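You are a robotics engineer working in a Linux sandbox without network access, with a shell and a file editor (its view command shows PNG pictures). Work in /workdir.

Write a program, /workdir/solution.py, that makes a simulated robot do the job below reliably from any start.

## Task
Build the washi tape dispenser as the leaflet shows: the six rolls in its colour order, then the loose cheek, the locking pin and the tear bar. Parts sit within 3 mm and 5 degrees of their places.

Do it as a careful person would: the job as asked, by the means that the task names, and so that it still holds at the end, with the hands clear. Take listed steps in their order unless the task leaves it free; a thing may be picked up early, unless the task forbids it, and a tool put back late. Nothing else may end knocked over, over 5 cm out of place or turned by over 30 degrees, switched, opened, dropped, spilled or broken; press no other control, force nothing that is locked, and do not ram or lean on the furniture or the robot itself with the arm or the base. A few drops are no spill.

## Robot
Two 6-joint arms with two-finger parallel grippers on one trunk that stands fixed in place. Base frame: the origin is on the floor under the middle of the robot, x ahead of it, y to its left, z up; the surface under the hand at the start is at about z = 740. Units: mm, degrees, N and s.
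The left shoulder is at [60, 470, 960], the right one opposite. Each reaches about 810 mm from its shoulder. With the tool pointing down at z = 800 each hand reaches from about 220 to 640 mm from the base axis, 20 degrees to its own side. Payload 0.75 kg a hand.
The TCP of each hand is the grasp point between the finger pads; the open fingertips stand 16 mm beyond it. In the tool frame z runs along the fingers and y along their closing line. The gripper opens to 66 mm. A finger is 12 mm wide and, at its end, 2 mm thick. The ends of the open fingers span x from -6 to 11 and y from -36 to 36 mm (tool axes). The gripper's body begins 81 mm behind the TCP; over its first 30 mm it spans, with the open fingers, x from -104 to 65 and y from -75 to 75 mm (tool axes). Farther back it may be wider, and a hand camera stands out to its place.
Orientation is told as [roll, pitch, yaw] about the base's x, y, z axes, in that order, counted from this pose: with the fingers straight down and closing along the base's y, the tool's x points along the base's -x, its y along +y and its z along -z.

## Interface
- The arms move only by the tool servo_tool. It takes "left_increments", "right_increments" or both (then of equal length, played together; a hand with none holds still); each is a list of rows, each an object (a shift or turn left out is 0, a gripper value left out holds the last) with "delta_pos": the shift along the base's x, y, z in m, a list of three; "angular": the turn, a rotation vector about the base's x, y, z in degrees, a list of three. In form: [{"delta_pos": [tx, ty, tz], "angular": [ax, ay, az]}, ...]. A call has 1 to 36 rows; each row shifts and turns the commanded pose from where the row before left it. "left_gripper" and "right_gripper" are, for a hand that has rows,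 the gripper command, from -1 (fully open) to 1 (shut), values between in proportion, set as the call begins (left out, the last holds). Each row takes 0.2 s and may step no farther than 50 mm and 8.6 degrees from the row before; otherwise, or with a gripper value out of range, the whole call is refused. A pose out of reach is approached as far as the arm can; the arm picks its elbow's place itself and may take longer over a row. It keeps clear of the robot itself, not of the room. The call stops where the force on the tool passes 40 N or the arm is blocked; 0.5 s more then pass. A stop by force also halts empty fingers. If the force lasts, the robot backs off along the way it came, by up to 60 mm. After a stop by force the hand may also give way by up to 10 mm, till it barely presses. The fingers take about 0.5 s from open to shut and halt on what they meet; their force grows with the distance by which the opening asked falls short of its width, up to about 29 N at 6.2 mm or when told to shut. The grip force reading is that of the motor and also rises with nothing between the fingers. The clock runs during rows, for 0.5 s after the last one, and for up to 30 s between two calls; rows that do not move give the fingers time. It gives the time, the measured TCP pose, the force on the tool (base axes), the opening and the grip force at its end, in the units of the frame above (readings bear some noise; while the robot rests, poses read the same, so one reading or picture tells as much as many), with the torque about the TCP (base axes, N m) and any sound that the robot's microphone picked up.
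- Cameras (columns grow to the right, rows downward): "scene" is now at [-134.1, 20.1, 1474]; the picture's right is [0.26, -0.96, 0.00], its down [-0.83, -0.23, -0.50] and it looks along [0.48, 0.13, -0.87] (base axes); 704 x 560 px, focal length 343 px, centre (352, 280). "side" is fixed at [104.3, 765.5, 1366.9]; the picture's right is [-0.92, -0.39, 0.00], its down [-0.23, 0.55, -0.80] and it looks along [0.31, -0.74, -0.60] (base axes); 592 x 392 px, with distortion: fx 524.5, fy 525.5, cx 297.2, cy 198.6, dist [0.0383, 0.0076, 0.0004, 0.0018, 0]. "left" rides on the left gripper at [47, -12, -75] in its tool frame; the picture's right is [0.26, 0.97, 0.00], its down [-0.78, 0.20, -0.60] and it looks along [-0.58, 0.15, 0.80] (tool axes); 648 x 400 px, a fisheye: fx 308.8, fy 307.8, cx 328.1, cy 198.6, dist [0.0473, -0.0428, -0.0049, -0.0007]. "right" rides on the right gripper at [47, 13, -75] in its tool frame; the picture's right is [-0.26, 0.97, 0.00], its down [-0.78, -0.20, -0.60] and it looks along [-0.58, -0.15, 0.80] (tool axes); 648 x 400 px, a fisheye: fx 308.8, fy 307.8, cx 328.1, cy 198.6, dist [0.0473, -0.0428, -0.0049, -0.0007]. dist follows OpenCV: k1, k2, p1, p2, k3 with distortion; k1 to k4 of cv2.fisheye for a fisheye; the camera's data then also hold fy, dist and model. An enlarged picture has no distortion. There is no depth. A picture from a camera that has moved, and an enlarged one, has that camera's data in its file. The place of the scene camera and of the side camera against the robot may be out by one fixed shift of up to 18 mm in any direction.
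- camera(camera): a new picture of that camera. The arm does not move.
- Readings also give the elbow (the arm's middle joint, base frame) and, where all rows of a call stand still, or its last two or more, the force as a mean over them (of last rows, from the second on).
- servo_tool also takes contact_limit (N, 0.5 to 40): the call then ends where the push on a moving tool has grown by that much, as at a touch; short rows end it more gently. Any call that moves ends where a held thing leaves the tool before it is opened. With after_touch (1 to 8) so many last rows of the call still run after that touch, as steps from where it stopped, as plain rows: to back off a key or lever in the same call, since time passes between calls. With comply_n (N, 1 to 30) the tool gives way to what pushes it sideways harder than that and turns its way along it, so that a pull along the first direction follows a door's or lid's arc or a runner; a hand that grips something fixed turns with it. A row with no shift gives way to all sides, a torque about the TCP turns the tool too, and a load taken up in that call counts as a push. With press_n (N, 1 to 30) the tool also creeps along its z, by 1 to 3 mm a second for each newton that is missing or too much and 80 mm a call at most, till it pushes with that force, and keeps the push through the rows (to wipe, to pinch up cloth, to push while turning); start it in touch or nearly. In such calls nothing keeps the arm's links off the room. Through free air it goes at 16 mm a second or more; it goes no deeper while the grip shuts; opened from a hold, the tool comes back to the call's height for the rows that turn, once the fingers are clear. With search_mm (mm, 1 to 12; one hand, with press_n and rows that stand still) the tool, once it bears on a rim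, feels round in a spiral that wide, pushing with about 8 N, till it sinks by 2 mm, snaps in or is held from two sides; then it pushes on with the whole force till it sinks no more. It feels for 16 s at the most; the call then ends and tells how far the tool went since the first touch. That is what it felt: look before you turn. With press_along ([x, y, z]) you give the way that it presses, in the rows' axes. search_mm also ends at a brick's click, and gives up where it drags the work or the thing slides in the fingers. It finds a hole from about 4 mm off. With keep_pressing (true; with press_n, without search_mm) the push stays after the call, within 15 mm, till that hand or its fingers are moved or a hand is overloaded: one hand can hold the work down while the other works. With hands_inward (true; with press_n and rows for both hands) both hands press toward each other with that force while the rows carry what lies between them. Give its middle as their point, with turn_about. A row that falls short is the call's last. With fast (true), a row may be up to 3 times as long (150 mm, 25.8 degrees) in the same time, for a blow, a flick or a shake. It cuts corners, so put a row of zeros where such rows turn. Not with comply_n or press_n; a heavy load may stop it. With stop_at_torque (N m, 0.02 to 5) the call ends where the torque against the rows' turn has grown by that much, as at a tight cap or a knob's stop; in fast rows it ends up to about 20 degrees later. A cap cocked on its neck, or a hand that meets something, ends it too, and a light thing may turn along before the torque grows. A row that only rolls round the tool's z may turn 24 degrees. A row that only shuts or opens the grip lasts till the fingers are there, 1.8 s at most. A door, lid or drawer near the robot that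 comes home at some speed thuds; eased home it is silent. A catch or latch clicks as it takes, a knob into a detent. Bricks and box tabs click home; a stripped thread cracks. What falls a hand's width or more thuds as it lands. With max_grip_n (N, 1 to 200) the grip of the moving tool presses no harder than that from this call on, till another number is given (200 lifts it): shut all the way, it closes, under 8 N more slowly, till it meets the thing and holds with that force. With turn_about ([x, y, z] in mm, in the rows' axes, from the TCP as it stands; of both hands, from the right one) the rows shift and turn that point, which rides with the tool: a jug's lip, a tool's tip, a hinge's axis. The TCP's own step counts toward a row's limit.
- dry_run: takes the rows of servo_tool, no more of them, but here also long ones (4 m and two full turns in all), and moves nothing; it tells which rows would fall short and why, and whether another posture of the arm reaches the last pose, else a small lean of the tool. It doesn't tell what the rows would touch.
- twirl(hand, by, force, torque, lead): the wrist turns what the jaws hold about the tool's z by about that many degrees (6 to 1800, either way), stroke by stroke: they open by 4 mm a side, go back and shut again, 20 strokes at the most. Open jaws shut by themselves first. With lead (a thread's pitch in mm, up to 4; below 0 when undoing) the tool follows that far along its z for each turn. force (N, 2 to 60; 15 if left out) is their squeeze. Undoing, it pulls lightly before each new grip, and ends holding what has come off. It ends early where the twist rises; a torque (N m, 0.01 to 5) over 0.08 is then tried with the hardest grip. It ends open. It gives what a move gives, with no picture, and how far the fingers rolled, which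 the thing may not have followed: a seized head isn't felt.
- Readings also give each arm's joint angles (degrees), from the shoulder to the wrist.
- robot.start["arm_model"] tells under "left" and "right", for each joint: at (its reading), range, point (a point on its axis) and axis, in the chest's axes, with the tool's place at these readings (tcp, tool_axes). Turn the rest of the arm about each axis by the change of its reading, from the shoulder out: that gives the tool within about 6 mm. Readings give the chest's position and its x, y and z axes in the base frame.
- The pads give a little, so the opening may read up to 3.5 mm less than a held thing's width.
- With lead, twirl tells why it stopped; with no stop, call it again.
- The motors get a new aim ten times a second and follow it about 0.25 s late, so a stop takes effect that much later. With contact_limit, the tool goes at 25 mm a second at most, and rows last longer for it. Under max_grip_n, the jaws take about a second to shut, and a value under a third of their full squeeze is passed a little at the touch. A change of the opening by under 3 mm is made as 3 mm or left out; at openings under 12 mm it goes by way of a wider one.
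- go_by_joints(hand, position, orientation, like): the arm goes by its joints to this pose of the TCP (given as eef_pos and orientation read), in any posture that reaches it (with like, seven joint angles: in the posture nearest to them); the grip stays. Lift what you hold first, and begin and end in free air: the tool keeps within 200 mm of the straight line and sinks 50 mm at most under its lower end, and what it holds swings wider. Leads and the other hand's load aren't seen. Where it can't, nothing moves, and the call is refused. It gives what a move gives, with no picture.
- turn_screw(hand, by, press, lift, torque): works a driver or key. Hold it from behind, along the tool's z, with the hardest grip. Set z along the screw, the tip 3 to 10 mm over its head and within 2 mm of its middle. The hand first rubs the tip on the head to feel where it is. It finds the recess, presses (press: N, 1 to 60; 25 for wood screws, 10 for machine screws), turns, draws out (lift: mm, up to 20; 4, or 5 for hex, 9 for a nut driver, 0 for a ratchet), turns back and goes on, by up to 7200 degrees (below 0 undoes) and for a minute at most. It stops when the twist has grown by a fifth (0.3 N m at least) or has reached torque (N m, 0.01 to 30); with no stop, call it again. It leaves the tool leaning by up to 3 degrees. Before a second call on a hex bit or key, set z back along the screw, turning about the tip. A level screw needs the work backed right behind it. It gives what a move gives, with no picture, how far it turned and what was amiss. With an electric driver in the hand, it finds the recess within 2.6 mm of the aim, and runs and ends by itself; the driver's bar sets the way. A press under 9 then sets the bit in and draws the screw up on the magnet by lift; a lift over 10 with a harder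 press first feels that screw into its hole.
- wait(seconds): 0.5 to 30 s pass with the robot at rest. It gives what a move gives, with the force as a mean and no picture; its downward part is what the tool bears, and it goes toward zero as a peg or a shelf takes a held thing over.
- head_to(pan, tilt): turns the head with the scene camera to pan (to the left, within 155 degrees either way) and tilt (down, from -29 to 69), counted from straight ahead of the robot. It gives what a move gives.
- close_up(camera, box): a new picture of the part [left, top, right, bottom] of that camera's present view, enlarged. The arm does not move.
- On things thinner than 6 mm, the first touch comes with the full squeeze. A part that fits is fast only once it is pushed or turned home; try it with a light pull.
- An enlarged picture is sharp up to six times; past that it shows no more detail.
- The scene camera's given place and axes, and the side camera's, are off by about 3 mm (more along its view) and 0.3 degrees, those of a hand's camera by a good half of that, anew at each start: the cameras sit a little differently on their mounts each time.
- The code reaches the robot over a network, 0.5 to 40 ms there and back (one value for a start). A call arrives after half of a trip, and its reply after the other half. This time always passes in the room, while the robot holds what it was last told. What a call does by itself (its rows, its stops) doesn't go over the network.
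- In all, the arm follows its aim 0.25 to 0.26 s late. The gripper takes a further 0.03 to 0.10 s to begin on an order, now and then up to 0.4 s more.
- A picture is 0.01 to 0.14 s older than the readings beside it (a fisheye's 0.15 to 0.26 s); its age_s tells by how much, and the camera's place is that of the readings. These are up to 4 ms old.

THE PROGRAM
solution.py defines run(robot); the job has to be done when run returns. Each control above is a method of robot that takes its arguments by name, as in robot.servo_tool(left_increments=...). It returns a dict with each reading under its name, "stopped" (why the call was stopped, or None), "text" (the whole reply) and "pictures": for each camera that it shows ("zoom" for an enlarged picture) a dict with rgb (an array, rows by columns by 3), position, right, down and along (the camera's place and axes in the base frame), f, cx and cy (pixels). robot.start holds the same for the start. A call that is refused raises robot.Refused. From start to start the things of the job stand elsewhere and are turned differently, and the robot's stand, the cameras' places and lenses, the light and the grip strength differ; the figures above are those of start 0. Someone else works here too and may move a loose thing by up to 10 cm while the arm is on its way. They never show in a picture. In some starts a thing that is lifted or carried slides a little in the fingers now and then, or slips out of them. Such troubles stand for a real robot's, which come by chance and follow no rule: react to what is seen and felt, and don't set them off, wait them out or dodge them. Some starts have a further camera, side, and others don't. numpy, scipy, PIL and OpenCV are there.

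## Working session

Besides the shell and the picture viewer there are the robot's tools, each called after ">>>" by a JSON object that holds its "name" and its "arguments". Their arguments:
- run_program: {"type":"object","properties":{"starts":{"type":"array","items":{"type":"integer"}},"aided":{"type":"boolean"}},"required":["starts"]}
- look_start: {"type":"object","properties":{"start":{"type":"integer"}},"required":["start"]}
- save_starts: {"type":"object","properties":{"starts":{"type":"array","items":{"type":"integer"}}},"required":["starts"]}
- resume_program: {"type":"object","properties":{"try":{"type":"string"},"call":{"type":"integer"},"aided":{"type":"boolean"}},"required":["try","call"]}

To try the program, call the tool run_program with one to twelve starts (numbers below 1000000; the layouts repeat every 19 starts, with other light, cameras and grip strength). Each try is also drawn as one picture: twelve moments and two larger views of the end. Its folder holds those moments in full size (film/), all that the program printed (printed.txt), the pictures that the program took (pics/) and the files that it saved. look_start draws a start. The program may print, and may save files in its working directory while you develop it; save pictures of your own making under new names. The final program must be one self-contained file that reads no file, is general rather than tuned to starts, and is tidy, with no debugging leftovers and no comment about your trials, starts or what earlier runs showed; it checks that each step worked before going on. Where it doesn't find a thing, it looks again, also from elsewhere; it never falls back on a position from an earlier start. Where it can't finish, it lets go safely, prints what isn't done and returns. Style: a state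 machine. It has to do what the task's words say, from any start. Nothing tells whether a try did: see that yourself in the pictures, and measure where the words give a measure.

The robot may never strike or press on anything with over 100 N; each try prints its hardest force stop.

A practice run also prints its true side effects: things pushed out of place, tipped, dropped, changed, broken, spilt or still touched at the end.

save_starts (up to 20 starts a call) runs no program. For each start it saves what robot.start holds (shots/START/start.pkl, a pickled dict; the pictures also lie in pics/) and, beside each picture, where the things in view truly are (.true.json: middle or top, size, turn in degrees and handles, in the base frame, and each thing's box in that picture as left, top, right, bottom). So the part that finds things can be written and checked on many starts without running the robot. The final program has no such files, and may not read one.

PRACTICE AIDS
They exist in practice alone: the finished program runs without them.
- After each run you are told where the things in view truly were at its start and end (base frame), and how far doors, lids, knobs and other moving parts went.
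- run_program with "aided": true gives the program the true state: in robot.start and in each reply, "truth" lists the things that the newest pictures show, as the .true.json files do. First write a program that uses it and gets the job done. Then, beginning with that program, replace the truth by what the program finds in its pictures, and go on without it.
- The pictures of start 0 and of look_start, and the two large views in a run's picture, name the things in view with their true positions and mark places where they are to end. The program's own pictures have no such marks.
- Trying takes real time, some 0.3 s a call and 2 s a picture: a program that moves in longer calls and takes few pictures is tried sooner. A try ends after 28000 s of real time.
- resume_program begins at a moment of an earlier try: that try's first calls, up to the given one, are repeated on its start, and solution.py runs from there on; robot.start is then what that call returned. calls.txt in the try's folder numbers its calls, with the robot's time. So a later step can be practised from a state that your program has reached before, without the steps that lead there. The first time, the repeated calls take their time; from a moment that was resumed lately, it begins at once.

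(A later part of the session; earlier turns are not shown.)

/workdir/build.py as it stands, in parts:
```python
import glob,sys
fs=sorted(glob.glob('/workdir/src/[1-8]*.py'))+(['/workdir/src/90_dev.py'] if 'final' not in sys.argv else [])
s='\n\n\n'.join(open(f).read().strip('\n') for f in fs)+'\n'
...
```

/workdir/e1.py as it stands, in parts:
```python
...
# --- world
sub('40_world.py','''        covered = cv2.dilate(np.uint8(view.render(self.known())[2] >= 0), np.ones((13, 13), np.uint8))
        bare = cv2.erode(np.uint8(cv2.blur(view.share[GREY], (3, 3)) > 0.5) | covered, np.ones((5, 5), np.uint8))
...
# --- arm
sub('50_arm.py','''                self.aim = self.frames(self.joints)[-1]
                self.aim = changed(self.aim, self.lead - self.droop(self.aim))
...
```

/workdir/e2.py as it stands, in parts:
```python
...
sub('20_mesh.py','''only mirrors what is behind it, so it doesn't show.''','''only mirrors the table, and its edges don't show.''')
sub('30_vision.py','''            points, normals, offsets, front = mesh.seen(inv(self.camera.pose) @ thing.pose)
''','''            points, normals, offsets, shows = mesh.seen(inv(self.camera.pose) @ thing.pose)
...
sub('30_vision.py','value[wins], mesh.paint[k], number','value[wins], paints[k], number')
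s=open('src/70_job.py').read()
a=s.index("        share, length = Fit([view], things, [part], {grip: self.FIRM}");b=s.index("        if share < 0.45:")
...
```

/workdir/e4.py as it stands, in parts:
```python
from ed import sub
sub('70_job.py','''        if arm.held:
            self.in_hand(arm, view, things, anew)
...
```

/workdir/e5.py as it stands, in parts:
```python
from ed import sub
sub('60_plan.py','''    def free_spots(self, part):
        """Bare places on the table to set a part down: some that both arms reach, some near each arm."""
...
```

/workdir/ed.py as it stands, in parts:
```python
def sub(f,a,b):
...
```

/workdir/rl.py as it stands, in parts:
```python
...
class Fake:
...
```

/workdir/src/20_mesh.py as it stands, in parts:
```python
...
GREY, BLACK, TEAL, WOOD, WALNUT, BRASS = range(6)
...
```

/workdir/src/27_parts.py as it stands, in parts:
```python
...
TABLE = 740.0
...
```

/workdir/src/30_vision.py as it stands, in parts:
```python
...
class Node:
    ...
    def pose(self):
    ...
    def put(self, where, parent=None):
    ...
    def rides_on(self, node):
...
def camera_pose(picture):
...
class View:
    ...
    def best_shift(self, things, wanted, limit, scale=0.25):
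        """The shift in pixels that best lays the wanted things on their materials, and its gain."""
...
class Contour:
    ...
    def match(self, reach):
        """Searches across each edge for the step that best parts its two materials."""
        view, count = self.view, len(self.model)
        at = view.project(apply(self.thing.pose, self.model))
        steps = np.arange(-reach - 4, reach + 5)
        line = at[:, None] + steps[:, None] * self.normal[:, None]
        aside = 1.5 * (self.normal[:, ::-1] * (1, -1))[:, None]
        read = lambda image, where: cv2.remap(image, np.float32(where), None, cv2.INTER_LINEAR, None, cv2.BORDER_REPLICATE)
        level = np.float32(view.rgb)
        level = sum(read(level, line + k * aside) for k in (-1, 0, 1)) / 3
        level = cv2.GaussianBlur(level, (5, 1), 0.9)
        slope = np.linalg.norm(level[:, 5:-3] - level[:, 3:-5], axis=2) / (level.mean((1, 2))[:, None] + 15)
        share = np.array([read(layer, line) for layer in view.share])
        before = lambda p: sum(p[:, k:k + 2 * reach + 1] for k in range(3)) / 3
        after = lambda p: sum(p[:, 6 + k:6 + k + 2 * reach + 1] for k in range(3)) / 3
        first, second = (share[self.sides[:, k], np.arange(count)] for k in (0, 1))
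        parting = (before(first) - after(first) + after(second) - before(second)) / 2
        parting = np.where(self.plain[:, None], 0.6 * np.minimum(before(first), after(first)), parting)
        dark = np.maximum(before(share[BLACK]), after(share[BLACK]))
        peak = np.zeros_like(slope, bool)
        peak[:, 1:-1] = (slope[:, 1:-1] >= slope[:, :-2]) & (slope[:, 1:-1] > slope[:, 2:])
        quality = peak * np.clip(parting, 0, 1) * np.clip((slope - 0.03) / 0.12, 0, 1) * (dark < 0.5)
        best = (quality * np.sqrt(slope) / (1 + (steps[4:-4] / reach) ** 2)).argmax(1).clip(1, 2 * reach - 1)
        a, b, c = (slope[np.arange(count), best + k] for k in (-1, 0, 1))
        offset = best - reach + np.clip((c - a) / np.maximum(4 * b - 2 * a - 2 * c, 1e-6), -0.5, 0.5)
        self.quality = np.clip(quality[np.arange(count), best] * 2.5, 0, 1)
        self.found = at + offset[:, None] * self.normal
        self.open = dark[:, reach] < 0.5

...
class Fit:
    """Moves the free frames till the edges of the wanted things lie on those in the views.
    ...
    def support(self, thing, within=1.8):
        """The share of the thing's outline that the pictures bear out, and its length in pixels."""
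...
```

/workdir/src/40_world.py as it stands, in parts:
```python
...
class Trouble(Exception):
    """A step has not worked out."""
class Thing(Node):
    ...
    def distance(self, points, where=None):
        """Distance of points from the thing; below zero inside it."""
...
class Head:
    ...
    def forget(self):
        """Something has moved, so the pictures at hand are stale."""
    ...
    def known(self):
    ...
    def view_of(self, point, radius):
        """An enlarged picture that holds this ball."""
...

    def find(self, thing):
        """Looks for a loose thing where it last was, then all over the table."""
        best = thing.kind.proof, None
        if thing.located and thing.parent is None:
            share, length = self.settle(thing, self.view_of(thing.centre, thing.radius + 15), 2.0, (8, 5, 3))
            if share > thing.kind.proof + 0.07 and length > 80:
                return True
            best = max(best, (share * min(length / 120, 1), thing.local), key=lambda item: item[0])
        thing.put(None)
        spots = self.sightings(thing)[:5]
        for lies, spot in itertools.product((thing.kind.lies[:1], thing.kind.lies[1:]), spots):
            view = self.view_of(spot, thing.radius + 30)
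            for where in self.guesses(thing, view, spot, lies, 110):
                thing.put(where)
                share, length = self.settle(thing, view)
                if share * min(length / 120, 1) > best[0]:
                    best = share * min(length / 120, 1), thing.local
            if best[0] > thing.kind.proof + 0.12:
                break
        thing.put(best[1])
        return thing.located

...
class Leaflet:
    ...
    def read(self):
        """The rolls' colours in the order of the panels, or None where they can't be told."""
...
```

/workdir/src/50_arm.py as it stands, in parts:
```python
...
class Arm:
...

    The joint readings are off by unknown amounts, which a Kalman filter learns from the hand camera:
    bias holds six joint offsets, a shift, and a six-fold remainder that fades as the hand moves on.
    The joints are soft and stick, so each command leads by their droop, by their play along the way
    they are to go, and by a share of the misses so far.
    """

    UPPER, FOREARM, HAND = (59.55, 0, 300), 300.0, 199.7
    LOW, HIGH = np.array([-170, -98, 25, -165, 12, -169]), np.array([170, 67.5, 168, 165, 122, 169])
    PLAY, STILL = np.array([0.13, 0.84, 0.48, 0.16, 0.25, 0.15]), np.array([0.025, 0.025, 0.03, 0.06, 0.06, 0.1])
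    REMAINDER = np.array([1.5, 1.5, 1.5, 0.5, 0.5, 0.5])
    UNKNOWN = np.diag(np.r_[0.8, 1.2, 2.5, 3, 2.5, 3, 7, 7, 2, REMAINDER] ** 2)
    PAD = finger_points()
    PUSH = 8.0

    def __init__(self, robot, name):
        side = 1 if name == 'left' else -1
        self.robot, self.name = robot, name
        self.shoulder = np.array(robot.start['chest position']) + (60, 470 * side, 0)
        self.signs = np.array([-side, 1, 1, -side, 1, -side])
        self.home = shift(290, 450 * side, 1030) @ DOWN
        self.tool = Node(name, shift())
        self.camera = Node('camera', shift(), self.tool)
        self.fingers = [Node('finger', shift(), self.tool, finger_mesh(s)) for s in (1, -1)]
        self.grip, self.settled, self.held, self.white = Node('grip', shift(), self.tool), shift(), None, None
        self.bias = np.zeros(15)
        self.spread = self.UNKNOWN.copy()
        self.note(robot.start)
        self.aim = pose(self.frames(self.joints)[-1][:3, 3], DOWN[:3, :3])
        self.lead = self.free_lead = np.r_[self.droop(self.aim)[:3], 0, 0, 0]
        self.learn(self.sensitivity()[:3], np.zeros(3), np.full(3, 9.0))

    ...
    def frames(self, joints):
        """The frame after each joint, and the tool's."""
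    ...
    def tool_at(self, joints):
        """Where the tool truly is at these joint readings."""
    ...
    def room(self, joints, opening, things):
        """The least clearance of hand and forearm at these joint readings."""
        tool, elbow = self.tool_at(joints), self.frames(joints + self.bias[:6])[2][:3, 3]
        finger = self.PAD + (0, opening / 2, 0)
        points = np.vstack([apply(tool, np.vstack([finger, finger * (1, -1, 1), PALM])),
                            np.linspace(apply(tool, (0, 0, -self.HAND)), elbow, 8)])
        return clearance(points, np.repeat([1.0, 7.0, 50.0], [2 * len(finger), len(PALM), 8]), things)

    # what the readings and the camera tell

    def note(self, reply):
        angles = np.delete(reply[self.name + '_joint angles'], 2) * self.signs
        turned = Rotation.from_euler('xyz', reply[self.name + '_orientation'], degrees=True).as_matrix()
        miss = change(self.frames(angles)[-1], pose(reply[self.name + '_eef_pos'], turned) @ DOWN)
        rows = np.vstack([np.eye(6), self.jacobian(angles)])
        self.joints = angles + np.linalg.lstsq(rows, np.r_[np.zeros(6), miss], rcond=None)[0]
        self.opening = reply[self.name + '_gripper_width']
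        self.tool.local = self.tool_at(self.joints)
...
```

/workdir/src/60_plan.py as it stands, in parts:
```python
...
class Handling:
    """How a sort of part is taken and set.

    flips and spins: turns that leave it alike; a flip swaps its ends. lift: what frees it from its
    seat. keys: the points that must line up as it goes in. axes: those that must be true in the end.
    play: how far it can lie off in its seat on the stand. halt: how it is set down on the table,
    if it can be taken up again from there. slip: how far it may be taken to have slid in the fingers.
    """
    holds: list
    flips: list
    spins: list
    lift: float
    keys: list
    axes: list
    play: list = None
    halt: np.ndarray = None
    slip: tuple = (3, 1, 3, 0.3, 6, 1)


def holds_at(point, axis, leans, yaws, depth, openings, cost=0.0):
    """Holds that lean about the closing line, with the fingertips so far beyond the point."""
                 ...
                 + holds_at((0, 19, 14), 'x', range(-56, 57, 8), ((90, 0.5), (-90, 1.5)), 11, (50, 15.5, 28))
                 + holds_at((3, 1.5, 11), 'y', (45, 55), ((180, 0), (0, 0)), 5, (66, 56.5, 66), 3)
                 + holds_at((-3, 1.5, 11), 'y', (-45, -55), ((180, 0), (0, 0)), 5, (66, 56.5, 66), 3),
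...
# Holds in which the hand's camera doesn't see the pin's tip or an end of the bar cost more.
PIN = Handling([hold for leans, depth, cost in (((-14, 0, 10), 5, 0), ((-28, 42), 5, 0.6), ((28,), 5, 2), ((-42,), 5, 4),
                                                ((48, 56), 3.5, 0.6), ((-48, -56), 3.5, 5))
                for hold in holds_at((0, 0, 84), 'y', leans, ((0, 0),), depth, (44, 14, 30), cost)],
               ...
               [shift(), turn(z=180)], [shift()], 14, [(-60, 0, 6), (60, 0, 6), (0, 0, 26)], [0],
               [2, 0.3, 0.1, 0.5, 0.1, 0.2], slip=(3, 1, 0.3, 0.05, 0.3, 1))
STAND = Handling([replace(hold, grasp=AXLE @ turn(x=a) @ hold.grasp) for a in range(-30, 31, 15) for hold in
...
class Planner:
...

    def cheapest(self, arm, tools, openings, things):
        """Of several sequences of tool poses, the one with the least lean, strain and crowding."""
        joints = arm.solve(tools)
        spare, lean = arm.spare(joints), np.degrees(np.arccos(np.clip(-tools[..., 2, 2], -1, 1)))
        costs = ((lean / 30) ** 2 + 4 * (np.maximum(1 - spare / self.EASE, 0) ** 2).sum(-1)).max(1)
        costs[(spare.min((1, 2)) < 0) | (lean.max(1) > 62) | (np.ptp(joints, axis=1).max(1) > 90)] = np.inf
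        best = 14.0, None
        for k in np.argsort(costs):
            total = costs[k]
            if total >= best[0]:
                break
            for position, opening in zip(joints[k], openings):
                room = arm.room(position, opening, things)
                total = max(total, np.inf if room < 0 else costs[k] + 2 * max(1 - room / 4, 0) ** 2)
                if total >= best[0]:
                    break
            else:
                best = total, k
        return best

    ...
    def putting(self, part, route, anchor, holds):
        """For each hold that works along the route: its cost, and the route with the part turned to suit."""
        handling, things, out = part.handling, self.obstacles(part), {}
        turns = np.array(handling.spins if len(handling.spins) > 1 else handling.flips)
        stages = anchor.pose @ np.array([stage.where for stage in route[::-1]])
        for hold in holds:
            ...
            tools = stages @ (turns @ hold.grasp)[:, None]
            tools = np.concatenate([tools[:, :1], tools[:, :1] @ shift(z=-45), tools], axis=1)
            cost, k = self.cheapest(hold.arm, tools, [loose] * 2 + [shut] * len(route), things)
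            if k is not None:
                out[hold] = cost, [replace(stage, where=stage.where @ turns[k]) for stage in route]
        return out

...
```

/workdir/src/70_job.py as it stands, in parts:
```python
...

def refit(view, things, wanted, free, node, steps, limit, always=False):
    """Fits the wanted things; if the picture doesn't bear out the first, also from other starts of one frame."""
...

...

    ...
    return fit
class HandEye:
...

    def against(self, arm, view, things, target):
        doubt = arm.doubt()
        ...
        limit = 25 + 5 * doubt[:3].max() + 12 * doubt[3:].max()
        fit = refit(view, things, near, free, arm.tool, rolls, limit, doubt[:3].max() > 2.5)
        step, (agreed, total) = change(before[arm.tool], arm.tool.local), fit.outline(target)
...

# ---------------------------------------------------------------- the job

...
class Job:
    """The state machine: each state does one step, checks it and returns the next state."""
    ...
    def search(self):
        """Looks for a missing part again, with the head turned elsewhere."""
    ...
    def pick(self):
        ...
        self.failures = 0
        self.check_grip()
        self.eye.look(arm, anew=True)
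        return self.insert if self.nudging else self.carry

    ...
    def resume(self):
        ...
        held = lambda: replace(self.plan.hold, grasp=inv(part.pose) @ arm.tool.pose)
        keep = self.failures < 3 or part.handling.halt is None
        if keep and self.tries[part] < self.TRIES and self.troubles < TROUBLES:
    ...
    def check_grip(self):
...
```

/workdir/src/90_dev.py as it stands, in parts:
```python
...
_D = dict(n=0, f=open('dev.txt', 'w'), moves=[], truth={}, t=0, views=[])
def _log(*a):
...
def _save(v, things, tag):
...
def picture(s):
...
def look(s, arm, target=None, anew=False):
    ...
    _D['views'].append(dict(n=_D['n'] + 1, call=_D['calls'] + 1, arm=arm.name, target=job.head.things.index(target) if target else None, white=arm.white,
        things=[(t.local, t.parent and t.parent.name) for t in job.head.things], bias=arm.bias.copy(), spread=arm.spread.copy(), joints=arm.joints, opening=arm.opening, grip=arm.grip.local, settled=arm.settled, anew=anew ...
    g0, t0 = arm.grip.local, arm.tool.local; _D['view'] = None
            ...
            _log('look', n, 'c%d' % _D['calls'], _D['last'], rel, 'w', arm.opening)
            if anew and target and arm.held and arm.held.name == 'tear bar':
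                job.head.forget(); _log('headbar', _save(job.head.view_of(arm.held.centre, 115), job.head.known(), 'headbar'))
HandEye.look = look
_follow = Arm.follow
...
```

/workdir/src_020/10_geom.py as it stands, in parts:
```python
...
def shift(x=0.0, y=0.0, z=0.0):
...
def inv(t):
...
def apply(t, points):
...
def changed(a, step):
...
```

```bash
cd /workdir && cat > e6.py <<'EOF'
from ed import sub
sub('30_vision.py','''        share = np.array([read(layer, line) for layer in view.share])
''','''        share = np.array([read(layer, line) for layer in view.share])
        share[BRASS] += share[WOOD]
''')
sub('50_arm.py','67.5, 168','68.5, 168')
sub('50_arm.py','''        self.note(robot.start)
''','''        self.note(robot.start)
        self.camera.local = inv(self.frames(self.joints)[-1]) @ camera_pose(robot.start['pictures'][name])
''')
sub('50_arm.py','''    # what the readings and the camera tell
''','''    def in_view(self, tools, points):
        """For each of these tool poses, the share of the points that the camera has in view beyond the fingers."""
        cameras = tools @ self.camera.local
        right, down, along = np.moveaxis((points - cameras[..., None, :3, 3]) @ cameras[..., :3, :3], -1, 0)
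        return ((np.abs(right) < 0.9 * along) & (np.abs(down + 0.5 * along) < 0.4 * along)).mean(-1)

    # what the readings and the camera tell
''')
sub('40_world.py','''                if share * min(length / 120, 1) > best[0]:
''','''                if share * min(length / 120, 1) > best[0] and self.borne(thing):
''')
sub('40_world.py','''    def find(self, thing):
        """Looks for a loose''','''    def borne(self, thing):
        """Whether the thing rests on the table or on a holder, as far as the holders are known."""
        points = apply(thing.pose, thing.cloud)
        holders = [other for other in self.things if other.kind.material == WALNUT]
        return points[:, 2].min() < TABLE + 2.5 or any(not other.located or other.distance(points).min() < 3 for other in holders)

    def find(self, thing):
        """Looks for a loose''')
sub('60_plan.py','''    def cheapest(self, arm, tools, openings, things):''','''    def cheapest(self, arm, tools, openings, things, extra=0.0):''')
sub('60_plan.py','''** 2).sum(-1)).max(1)
''','''** 2).sum(-1)).max(1) + extra
''')
sub('60_plan.py','''            tools = np.concatenate([tools[:, :1], tools[:, :1] @ shift(z=-45), tools], axis=1)
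            cost, k = self.cheapest(hold.arm, tools, [loose] * 2 + [shut] * len(route), things)
''','''            seen = hold.arm.in_view(tools, apply(anchor.pose, anchor.cloud[::7])).min(1) if anchor is not self.table else 1
            tools = np.concatenate([tools[:, :1], tools[:, :1] @ shift(z=-45), tools], axis=1)
            blind = 4 * np.maximum(1 - seen / 0.25, 0) ** 2
            cost, k = self.cheapest(hold.arm, tools, [loose] * 2 + [shut] * len(route), things, blind)
''')
sub('60_plan.py','''                 + holds_at((3, 1.5, 11),''','''                 + holds_at((0, -15, 20), 'x', range(24, 57, 8), ((-90, 1), (90, 2)), 9, (50, 15.5, 28))
                 + holds_at((3, 1.5, 11),''')
sub('60_plan.py','''(((-14, 0, 10), 5, 0), ((-28, 42), 5, 0.6), ((28,), 5, 2), ((-42,), 5, 4),
                                                ((48, 56), 3.5, 0.6), ((-48, -56), 3.5, 5))''','''(((-14, -22), 5, 0), ((0, -30), 5, 0.6), ((14, 28, 42, -42), 5, 2),
                                                ((48, 56, -48, -56), 3.5, 2))''')
s=open('src/70_job.py').read()
a=s.index('def refit');b=s.index('# ---------------------------------------------------------------- the job')
s=s[:a]+'''def refit(views, things, wanted, free, node, steps, limit, always=False):
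    """Fits the wanted things; if the pictures don't bear out the first, also from other starts of one frame."""
    start = {frame: frame.local for frame in free}

    def fitted(local, reaches):
        for frame in free:
            frame.local = start[frame]
        node.local = local
        fit = Fit(views, things, wanted, free, reaches, start)
        return sum(fit.support(thing)[1] for thing in wanted), fit, {frame: frame.local for frame in free}

    tried = [fitted(node.local, (14, 9, 5, 3))]
    if always or tried[0][1].support(wanted[0])[0] < 0.75:
        for frame in free:
            frame.local = start[frame]
        view, starts = views[0], []
        for step in steps:
            node.local = changed(start[node], np.array(step, float))
            pixels, gain = view.best_shift(things, wanted, limit)
            camera = view.camera.pose
            move = camera[:3, :2] @ pixels * apply(inv(camera), wanted[0].centre)[2] / view.f
            node.put(pose(-move if view.camera.rides_on(node) else move) @ node.pose, node.parent)
            starts.append((gain, node.local))
        tried += [fitted(local, (24, 14, 9, 5, 3)) for _, local in sorted(starts, key=lambda item: -item[0])[:3]]
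    _, fit, found = max(tried, key=lambda item: item[0])
    for frame in free:
        frame.local = found[frame]
    return fit


class HandEye:
    """Tells by a hand's camera where the hand is against the things, and how a part lies in it.

    Brass that is seen end on only mirrors what is round it, so a brass part is measured at the stand
    alone, where the head's camera sees it from the side as well.
    """

    FIRM, LOOSE = (0.4, 1, 0.4, 0.05, 0.8, 0.5), (3, 1, 3, 0.3, 6, 1)
    SLIDES = [(x, 0, z, 0, a, 0) for x in (-5, 0, 5) for z in (-5, 0, 7) for a in (-26, -15, -7, 0, 7, 15, 26)]

    def __init__(self, head):
        self.head = head

    def look(self, arm, target=None, anew=False):
        brass = arm.held and arm.held.kind.material == BRASS
        if brass and not target:
            return
        views, things = [arm.picture()], self.head.known() + arm.fingers
        seats = {thing: thing.local for thing in self.head.known() if thing.parent and thing not in (target, arm.held)}
        if brass:
            self.head.forget()
            views.append(self.head.view_of((arm.held.centre + target.centre) / 2, 115))
        if target:
            self.against(arm, views, things, target)
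        if arm.held:
            self.in_hand(arm, views[::-1], things, anew)
        for thing, seat in seats.items():
            thing.local = seat

    def in_hand(self, arm, views, things, anew):
        """The part is taken to lie about as it was last measured, unless a slip explains the pictures clearly better."""
        part, grip = arm.held, arm.grip

        def firm():
            return *Fit(views, things, [part], {grip: self.FIRM}, origins={grip: arm.settled}).support(part, 3.0), grip.local

        best = firm()
        if best[0] < 0.92:
            slipped = *refit(views, things, [part], {grip: self.LOOSE}, grip, self.SLIDES, 12).support(part, 3.0), grip.local
            best = max(best, firm(), key=lambda found: found[1])
            if slipped[1] > (1.02 * best[1] + 15 if anew else 1.06 * best[1] + 30):
                best, anew = slipped, True
        share, _, grip.local = best
        if share < 0.4:
            raise Trouble(f'the {part.name} is not seen in the {arm.name} hand')
        if anew:
            arm.settled = grip.local

'''+s[s.index('    def against'):]
s=s.replace('def against(self, arm, view, things','def against(self, arm, views, things').replace('fit = refit(view, things, near','fit = refit(views, things, near')
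open('src/70_job.py','w').write(s)
sub('60_plan.py',''' slip: how far it may be taken to have slid in the fingers.''','')
sub('60_plan.py','''    slip: tuple = (3, 1, 3, 0.3, 6, 1)
''','')
sub('60_plan.py',''', slip=(3, 1, 0.3, 0.05, 0.3, 1))''',')')
sub('70_job.py','''        self.check_grip()
        self.eye.look(arm, anew=True)
        return self.insert if''','''        self.check_grip()
        return self.insert if''')
sub('70_job.py','part.handling.halt is None','part.kind.material == BRASS')
sub('90_dev.py','''            if anew and target and arm.held and arm.held.name == 'tear bar':
                job.head.forget(); _log('headbar', _save(job.head.view_of(arm.held.centre, 115), job.head.known(), 'headbar'))
''','''            if target and arm.held and arm.held.kind.material == BRASS and job.head.views:
                _D['n'] -= 1; _save(job.head.views[-1], _D['view'][1], 'z')
''')
sub('90_dev.py',"anew=anew))","anew=anew, head=(job.head.mount.local, job.head.camera.local, job.head.white)))")
EOF
python3 e6.py && python3 build.py && cat > t.py <<'EOF'
exec(open('/workdir/rl.py').read())
import re
for d in sorted(glob.glob('runs/021_start2[1238]'))+['runs/020_start1','runs/020_start10']:
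    r=d[5:];LL=pickle.load(open(d+'/looks.pkl','rb'));log={int(l.split()[2]):l for l in open(d+'/dev.txt') if l.split()[1:2]==['look']};o={}
    job=Job(Fake(0))
    for L in LL:
        h=[k for k,(loc,par) in enumerate(L['things']) if par=='grip']
        if h and L['target']==0 and L['n'] in log:
            arm=job.arms[L['arm']=='right'];arm.bias=L['bias'];m=re.search(r'sta\w* \S+/(\d+)',log[L['n']])
            if m: o.setdefault(h[0],[]).append((round(float(arm.in_view(arm.tool_at(L['joints']),apply(L['things'][0][0],job.stand.cloud[::7]))),2),int(m[1])))
    print(r,[(k,min(v)) for k,v in o.items()])
EOF
python3 t.py; DRAW=1 python3 p1.py | cut -c1-150
```

```text
1901 lines
021_start21 [(7, (0.4, 568)), (8, (0.01, 162)), (9, (0.58, 1277))]
021_start22 [(7, (0.19, 388)), (8, (0.0, 123))]
021_start23 [(7, (0.24, 976)), (8, (0.47, 698)), (9, (0.54, 230))]
021_start28 [(7, (0.36, 700)), (8, (0.26, 734)), (9, (0.55, 1047))]
020_start1 [(1, (0.19, 620)), (2, (0.08, 1238)), (3, (0.3, 1266)), (4, (0.14, 938)), (5, (0.08, 1160)), (6, (0.14, 838)), (7, (0.35, 593)), (8, (0.35, 546)), (9, (0.4, 661))]
020_start10 [(1, (0.28, 1104)), (2, (0.14, 1055)), (3, (0.13, 1099)), (4, (0.25, 1136)), (5, (0.13, 1032)), (6, (0.23, 1138)), (7, (0.27, 298)), (8, (0.42, 135)), (9, (0.54, 580))]
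 0  383  -12   162 | r1.1 l1.2 l1.2 r1.0 l1.1 r1.0 r0.3 l0.4 l0.0 519 537 534 583 6s
 1  354  107   -93 | l2.3 l1.0 l1.6 r2.4 l1.1 l1.3 r1.1 l0.4 l0.0 540 470 572 607 7s
 2  496   44   -81 | r5.3 l8.7l2.2 l9.3l2.8 r2.4 l8.9r2.5 r2.0 r3.8 l7.4 l0.2 686 616 626 630 16s
 3  387  -21   -48 | r1.3 r1.5 lT8.5r1.0 r1.3 r4.3 r1.4 r1.6 r6.6 l0.2 676 625 551 518 15s
 4  360    0    69 | r5.9l1.1 l1.0 l1.0 r5.4l0.6 l1.0 r7.2 rT11.6l0.1 l0.5 l0.6 112.0 left 0.0 13s
 5  375   15   -15 | r1.9 l2.5 l2.5 r1.6 l2.5 r1.6 r1.3 l1.8 l0.8 97.0 left 0.2 4s
 6  396   57   -44 | r1.8 l4.5 l4.5 r1.7 l4.5 r1.5 r1.7 l2.1 l0.0 619 567 620 588 11s
 7  330   15    94 | r5.2l1.2 l1.1 l1.1 r3.6 l1.1 r3.6 rT9.4l0.6 l0.4 l0.0 127.0 left 0.2 11s
 8  375  -15    10 | r4.0 l1.6 l1.7 r2.3 l1.6 r2.3 r1.4 l1.1 l2.8 116.0 left 0.3 5s
 9  360   75   -66 | r2.0 l2.5 l2.5 r1.4 l2.5 r1.3 r0.1 l0.4 l0.0 86.0 left 0.4 5s
10  330  -45    94 | r2.2 l1.3 l1.3 r1.3 l1.2 r1.3 r1.2 l0.4 l0.4 148.0 left 0.7 4s
11  405   75   -76 | r3.0 l3.0 l3.0 r2.2 l3.0 r1.4 r0.4 l0.8 l0.0 94.0 left 0.8 12s
12  330  -45    94 | r2.2 l1.6 l1.4 r1.3 l1.2 r1.3 r3.7 l0.4 l0.4 105.0 right 0.3 5s
13  375  -45   145 | r1.1 l1.6 l1.3 r1.0 l1.2 r1.0 r0.3 l0.6 l0.6 112.0 left 0.9 5s
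14  465   15   -19 | r4.0 r2.9 r4.7 r3.3 r3.0 r3.0 r7.8 l8.1 l1.0 55.0 left 0.9 10s
15  375   15  -144 | r1.4 l1.1 l1.2 r1.2 l1.1 r1.2 r1.3 l0.4 l0.0 102.0 left 0.5 5s
16  360  -45    63 | r4.8r1.1 l1.2 l1.2 r3.2 l1.0 r3.2 rT11.3l1.1 l0.4 l5.1 169.0 right 1.6 13s
17  345  -45    82 | rT13.1r3.5 l1.2 l2.0 r2.6 l1.2 l3.2 rT10.2l0.2 l0.4 l1.5 104.0 left 0.2 23s
18  345  -45   109 | r1.4 l1.3 l1.3 r1.2 l1.3 r1.1 r1.8 l0.4 l0.3 77.0 right 0.2 5s
```

```bash
cd /workdir; ls; wc -l src/*; cat build.py; cat src/90_dev.py
```

```text
build.py
c1.py
c2.py
c3.py
c4.py
c5.py
c6.py
cal.py
collect.py
dims.json
e1.py
e2.py
e3.py
e4.py
e5.py
e6.py
ed.py
ex.py
exp.py
kin.py
lay.py
leaflets.json
lg.sh
load.py
m6.npy
m6.py
mont.py
mv.py
mv2.py
mv3.py
ov.py
p1.py
p1_nodraw.txt
p2.py
pal.pkl
pal.py
pal2.py
pics
plot.py
r1.py
r2.py
r3.py
r4.py
r5.py
r6.py
r7.py
r8.py
r9.py
rl.py
runs
s1.py
s2.py
s3.py
shots
solution.py
src
src_020
start0
t.py
t1.py
t1.txt
t2.py
t2.txt
t3.py
views1.pkl
views2.pkl
vm.py
world.py
   81 src/10_geom.py
   89 src/20_mesh.py
   26 src/25_palette.py
   96 src/27_parts.py
  269 src/30_vision.py
  250 src/40_world.py
  254 src/50_arm.py
  318 src/60_plan.py
  407 src/70_job.py
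  108 src/90_dev.py
 1898 total
import glob,sys
fs=sorted(glob.glob('/workdir/src/[1-8]*.py'))+(['/workdir/src/90_dev.py'] if 'final' not in sys.argv else [])
s='\n\n\n'.join(open(f).read().strip('\n') for f in fs)+'\n'
compile(s,'solution.py','exec');open('/workdir/solution.py','w').write(s);print(len(s.split('\n')),'lines')


# ================================================================ DEV
import time as _time, pickle as _pickle, traceback as _tb
np.set_printoptions(linewidth=200, suppress=True, precision=1)
_D = dict(n=0, f=open('dev.txt', 'w'), moves=[], truth={}, t=0, views=[])
def _log(*a):
    print('%6.1f' % _D['t'], *a, file=_D['f'], flush=True)
def _overlay(v, things, wanted):
    im = np.ascontiguousarray(v.rgb).copy()
    for c in v.contours(things, wanted):
        for p, pl in zip(v.project(apply(c.thing.pose, c.model)), c.plain):
            cv2.circle(im, tuple(np.round(p * 8).astype(int).tolist()), 7, (0, 255, 255) if pl else (255, 0, 255), -1, cv2.LINE_AA, 3)
    return im
def _save(v, things, tag):
    _D['n'] += 1
    cv2.imwrite('o%03d_%s.jpg' % (_D['n'], tag.replace(' ', '')), _overlay(v, things, [t for t in things if t.name not in ('finger', 'deck')])[..., ::-1], [1, 80])
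    return _D['n']
class _Robot:
    def __init__(s, r): s.r = r; s.start = r.start; s.Refused = r.Refused; s.calls = 0
    def __getattr__(s, n):
        def call(**k):
            s.calls += 1
            r = getattr(s.r, n)(**k); _D['t'] = r.get('t', _D['t']); _D['calls'] = s.calls
            if r.get('truth'): _D['truth'] = r['truth']
            if n == 'servo_tool':
                _D['reply'] = r
                if r['stopped'] or 'reach' in r['text'] or 'sound' in r['text'] or 'heard' in r['text']:
                    _log('NOTE', r['stopped'], [l for l in r['text'].split('\n') if not l.startswith(('left', 'right', 'chest', 'head', 't:', 'truth'))])
            return r
        return call
_refit = refit
def refit(view, things, wanted, free, node, *a, **k):
    before = node.local; fit = _refit(view, things, wanted, free, node, *a, **k)
    _D['last'] = _D.get('last', '') + ' | %s %.2f/%d' % (wanted[0].name[:3], *fit.support(wanted[0]))
    return fit
_picture = Arm.picture
def picture(s):
    v = _picture(s); _D['view'] = v, _D['job'].head.known() + s.fingers
    return v
Arm.picture = picture
_look = HandEye.look
def look(s, arm, target=None, anew=False):
    _D['last'] = ''; job = _D['job']; _D['view'] = None
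    _D['views'].append(dict(n=_D['n'] + 1, call=_D['calls'] + 1, arm=arm.name, target=job.head.things.index(target) if target else None, white=arm.white,
        things=[(t.local, t.parent and t.parent.name) for t in job.head.things], bias=arm.bias.copy(), spread=arm.spread.copy(), joints=arm.joints, opening=arm.opening, grip=arm.grip.local, settled=arm.settled, anew=anew, head=(job.head.mount.local, job.head.camera.local, job.head.white)))
    g0, t0 = arm.grip.local, arm.tool.local; _D['view'] = None
    try: _look(s, arm, target, anew)
    finally:
        _D['last'] += ' || grip %s tool %s' % (change(g0, arm.grip.local) if arm.held else '', change(t0, arm.tool.local))
        if _D['view']:
            n = _save(*_D['view'], arm.name)
            rel = ''
            if arm.held and target: 
                m = inv(target.pose) @ arm.held.pose; rel = 'at %s %s' % (m[:3, 3], rotvec(m))
            _log('look', n, 'c%d' % _D['calls'], _D['last'], rel, 'w', arm.opening)
            if target and arm.held and arm.held.kind.material == BRASS and job.head.views:
                _D['n'] -= 1; _save(job.head.views[-1], _D['view'][1], 'z')
HandEye.look = look
_follow = Arm.follow
def follow(s, path, *a, **k):
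    q0, lead = s.joints.copy(), s.lead.copy()
    _follow(s, path, *a, **k)
    _D['moves'].append((s.name, _D['t'], q0, np.array(path)[-1], s.joints.copy(), lead, np.array(path)[-2] if len(path) > 1 else q0, None, len(path), a, s.held is not None, _D['reply'][s.name + '_ft_force'], change(s.tool_at(np.array(path)[-1]), s.tool.pose)))
    if len(path) > 4: _log('travel', s.name, len(path), 'miss', _D['moves'][-1][-1], 'lead', s.lead)
Arm.follow = follow
_feel = Arm.feel
def feel(s, goal, *a, **k):
    n = _D['calls']; ok = _feel(s, goal, *a, **k)
    _log('  feel', ok, _D['calls'] - n, change(goal, s.tool.pose), 'F', _D['reply'][s.name + '_ft_force'])
    return ok
Arm.feel = feel
_inspect = Job.inspect
def inspect(s):
    _inspect(s); n = _save(s.head.view_of(s.stand.centre, 115), s.head.known(), 'scene')
    _log('inspect', n, *['%s %s%s' % (p.name, apply(p.local, p.middle) - apply(p.place, p.middle), '' if s.seated(p, 2.4) else ' OFF') for p in s.mounted()])
Job.inspect = inspect
def _wrap(name):
    f = getattr(Job, name)
    def g(s):
        t0 = _time.process_time(); _log('==', name, s.part.name if s.part else '', 'call', _D.get('calls', 0))
        try: out = f(s)
        except Exception as e:
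            _log('TROUBLE', repr(e)); print('[%s c%d n%d]' % (s.part.name if s.part else '', _D.get('calls', 0), _D['n']), end=' '); raise
        if name == 'survey' or name == 'choose' and _D.get('was') == 'recover':
            n = _save(s.head.overview(), s.head.known(), 'all'); _log('found', n, s.head.error, 'missing', [t.name for t in s.head.things if not t.located])
        _D['was'] = name
        if name == 'prepare' or name == 'resume':
            h = s.plan.hold; loc = s.part.located; lean = lambda t: round(angle(t[:3, 2], (0, 0, -1)))
            _log('plan', h.arm.name, round(s.plan.cost, 1), s.plan.anchor.name, s.plan.route[-1].where[:3, 3], 'lean', loc and lean(s.part.pose @ h.grasp), lean(s.plan.anchor.pose @ s.plan.route[-1].where @ h.grasp), 'cpu', round(_time.process_time() - t0, 1))
        return out
    g.__name__ = name; setattr(Job, name, g)
for _n in 'survey choose search draw_near prepare pick carry insert release recover resume finish'.split():
    if hasattr(Job, _n): _wrap(_n)
SKIP = True
_choose = Job.choose
def choose(s):
    if SKIP: s.order = [p for p in s.order if p.handling is not ROLL or p is s.order[0] and False]
    return _choose(s)
Job.choose = choose
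def run(robot):
    job = _D['job'] = Job(_Robot(robot))
    try: job.run()
    except Exception: print(_tb.format_exc()[-900:]); _log(_tb.format_exc())
    _pickle.dump(_D['moves'], open('moves.pkl', 'wb')); _pickle.dump(_D['views'], open('looks.pkl', 'wb'))
    for a in job.arms: _log(a.name, 'bias', a.bias[:9])
    _pickle.dump({t.name: t.pose for t in job.head.known()}, open('end.pkl', 'wb'))
    print('calls', _D.get('calls'), 'looks', _D['n'], 'cpu', round(_time.process_time()))
```

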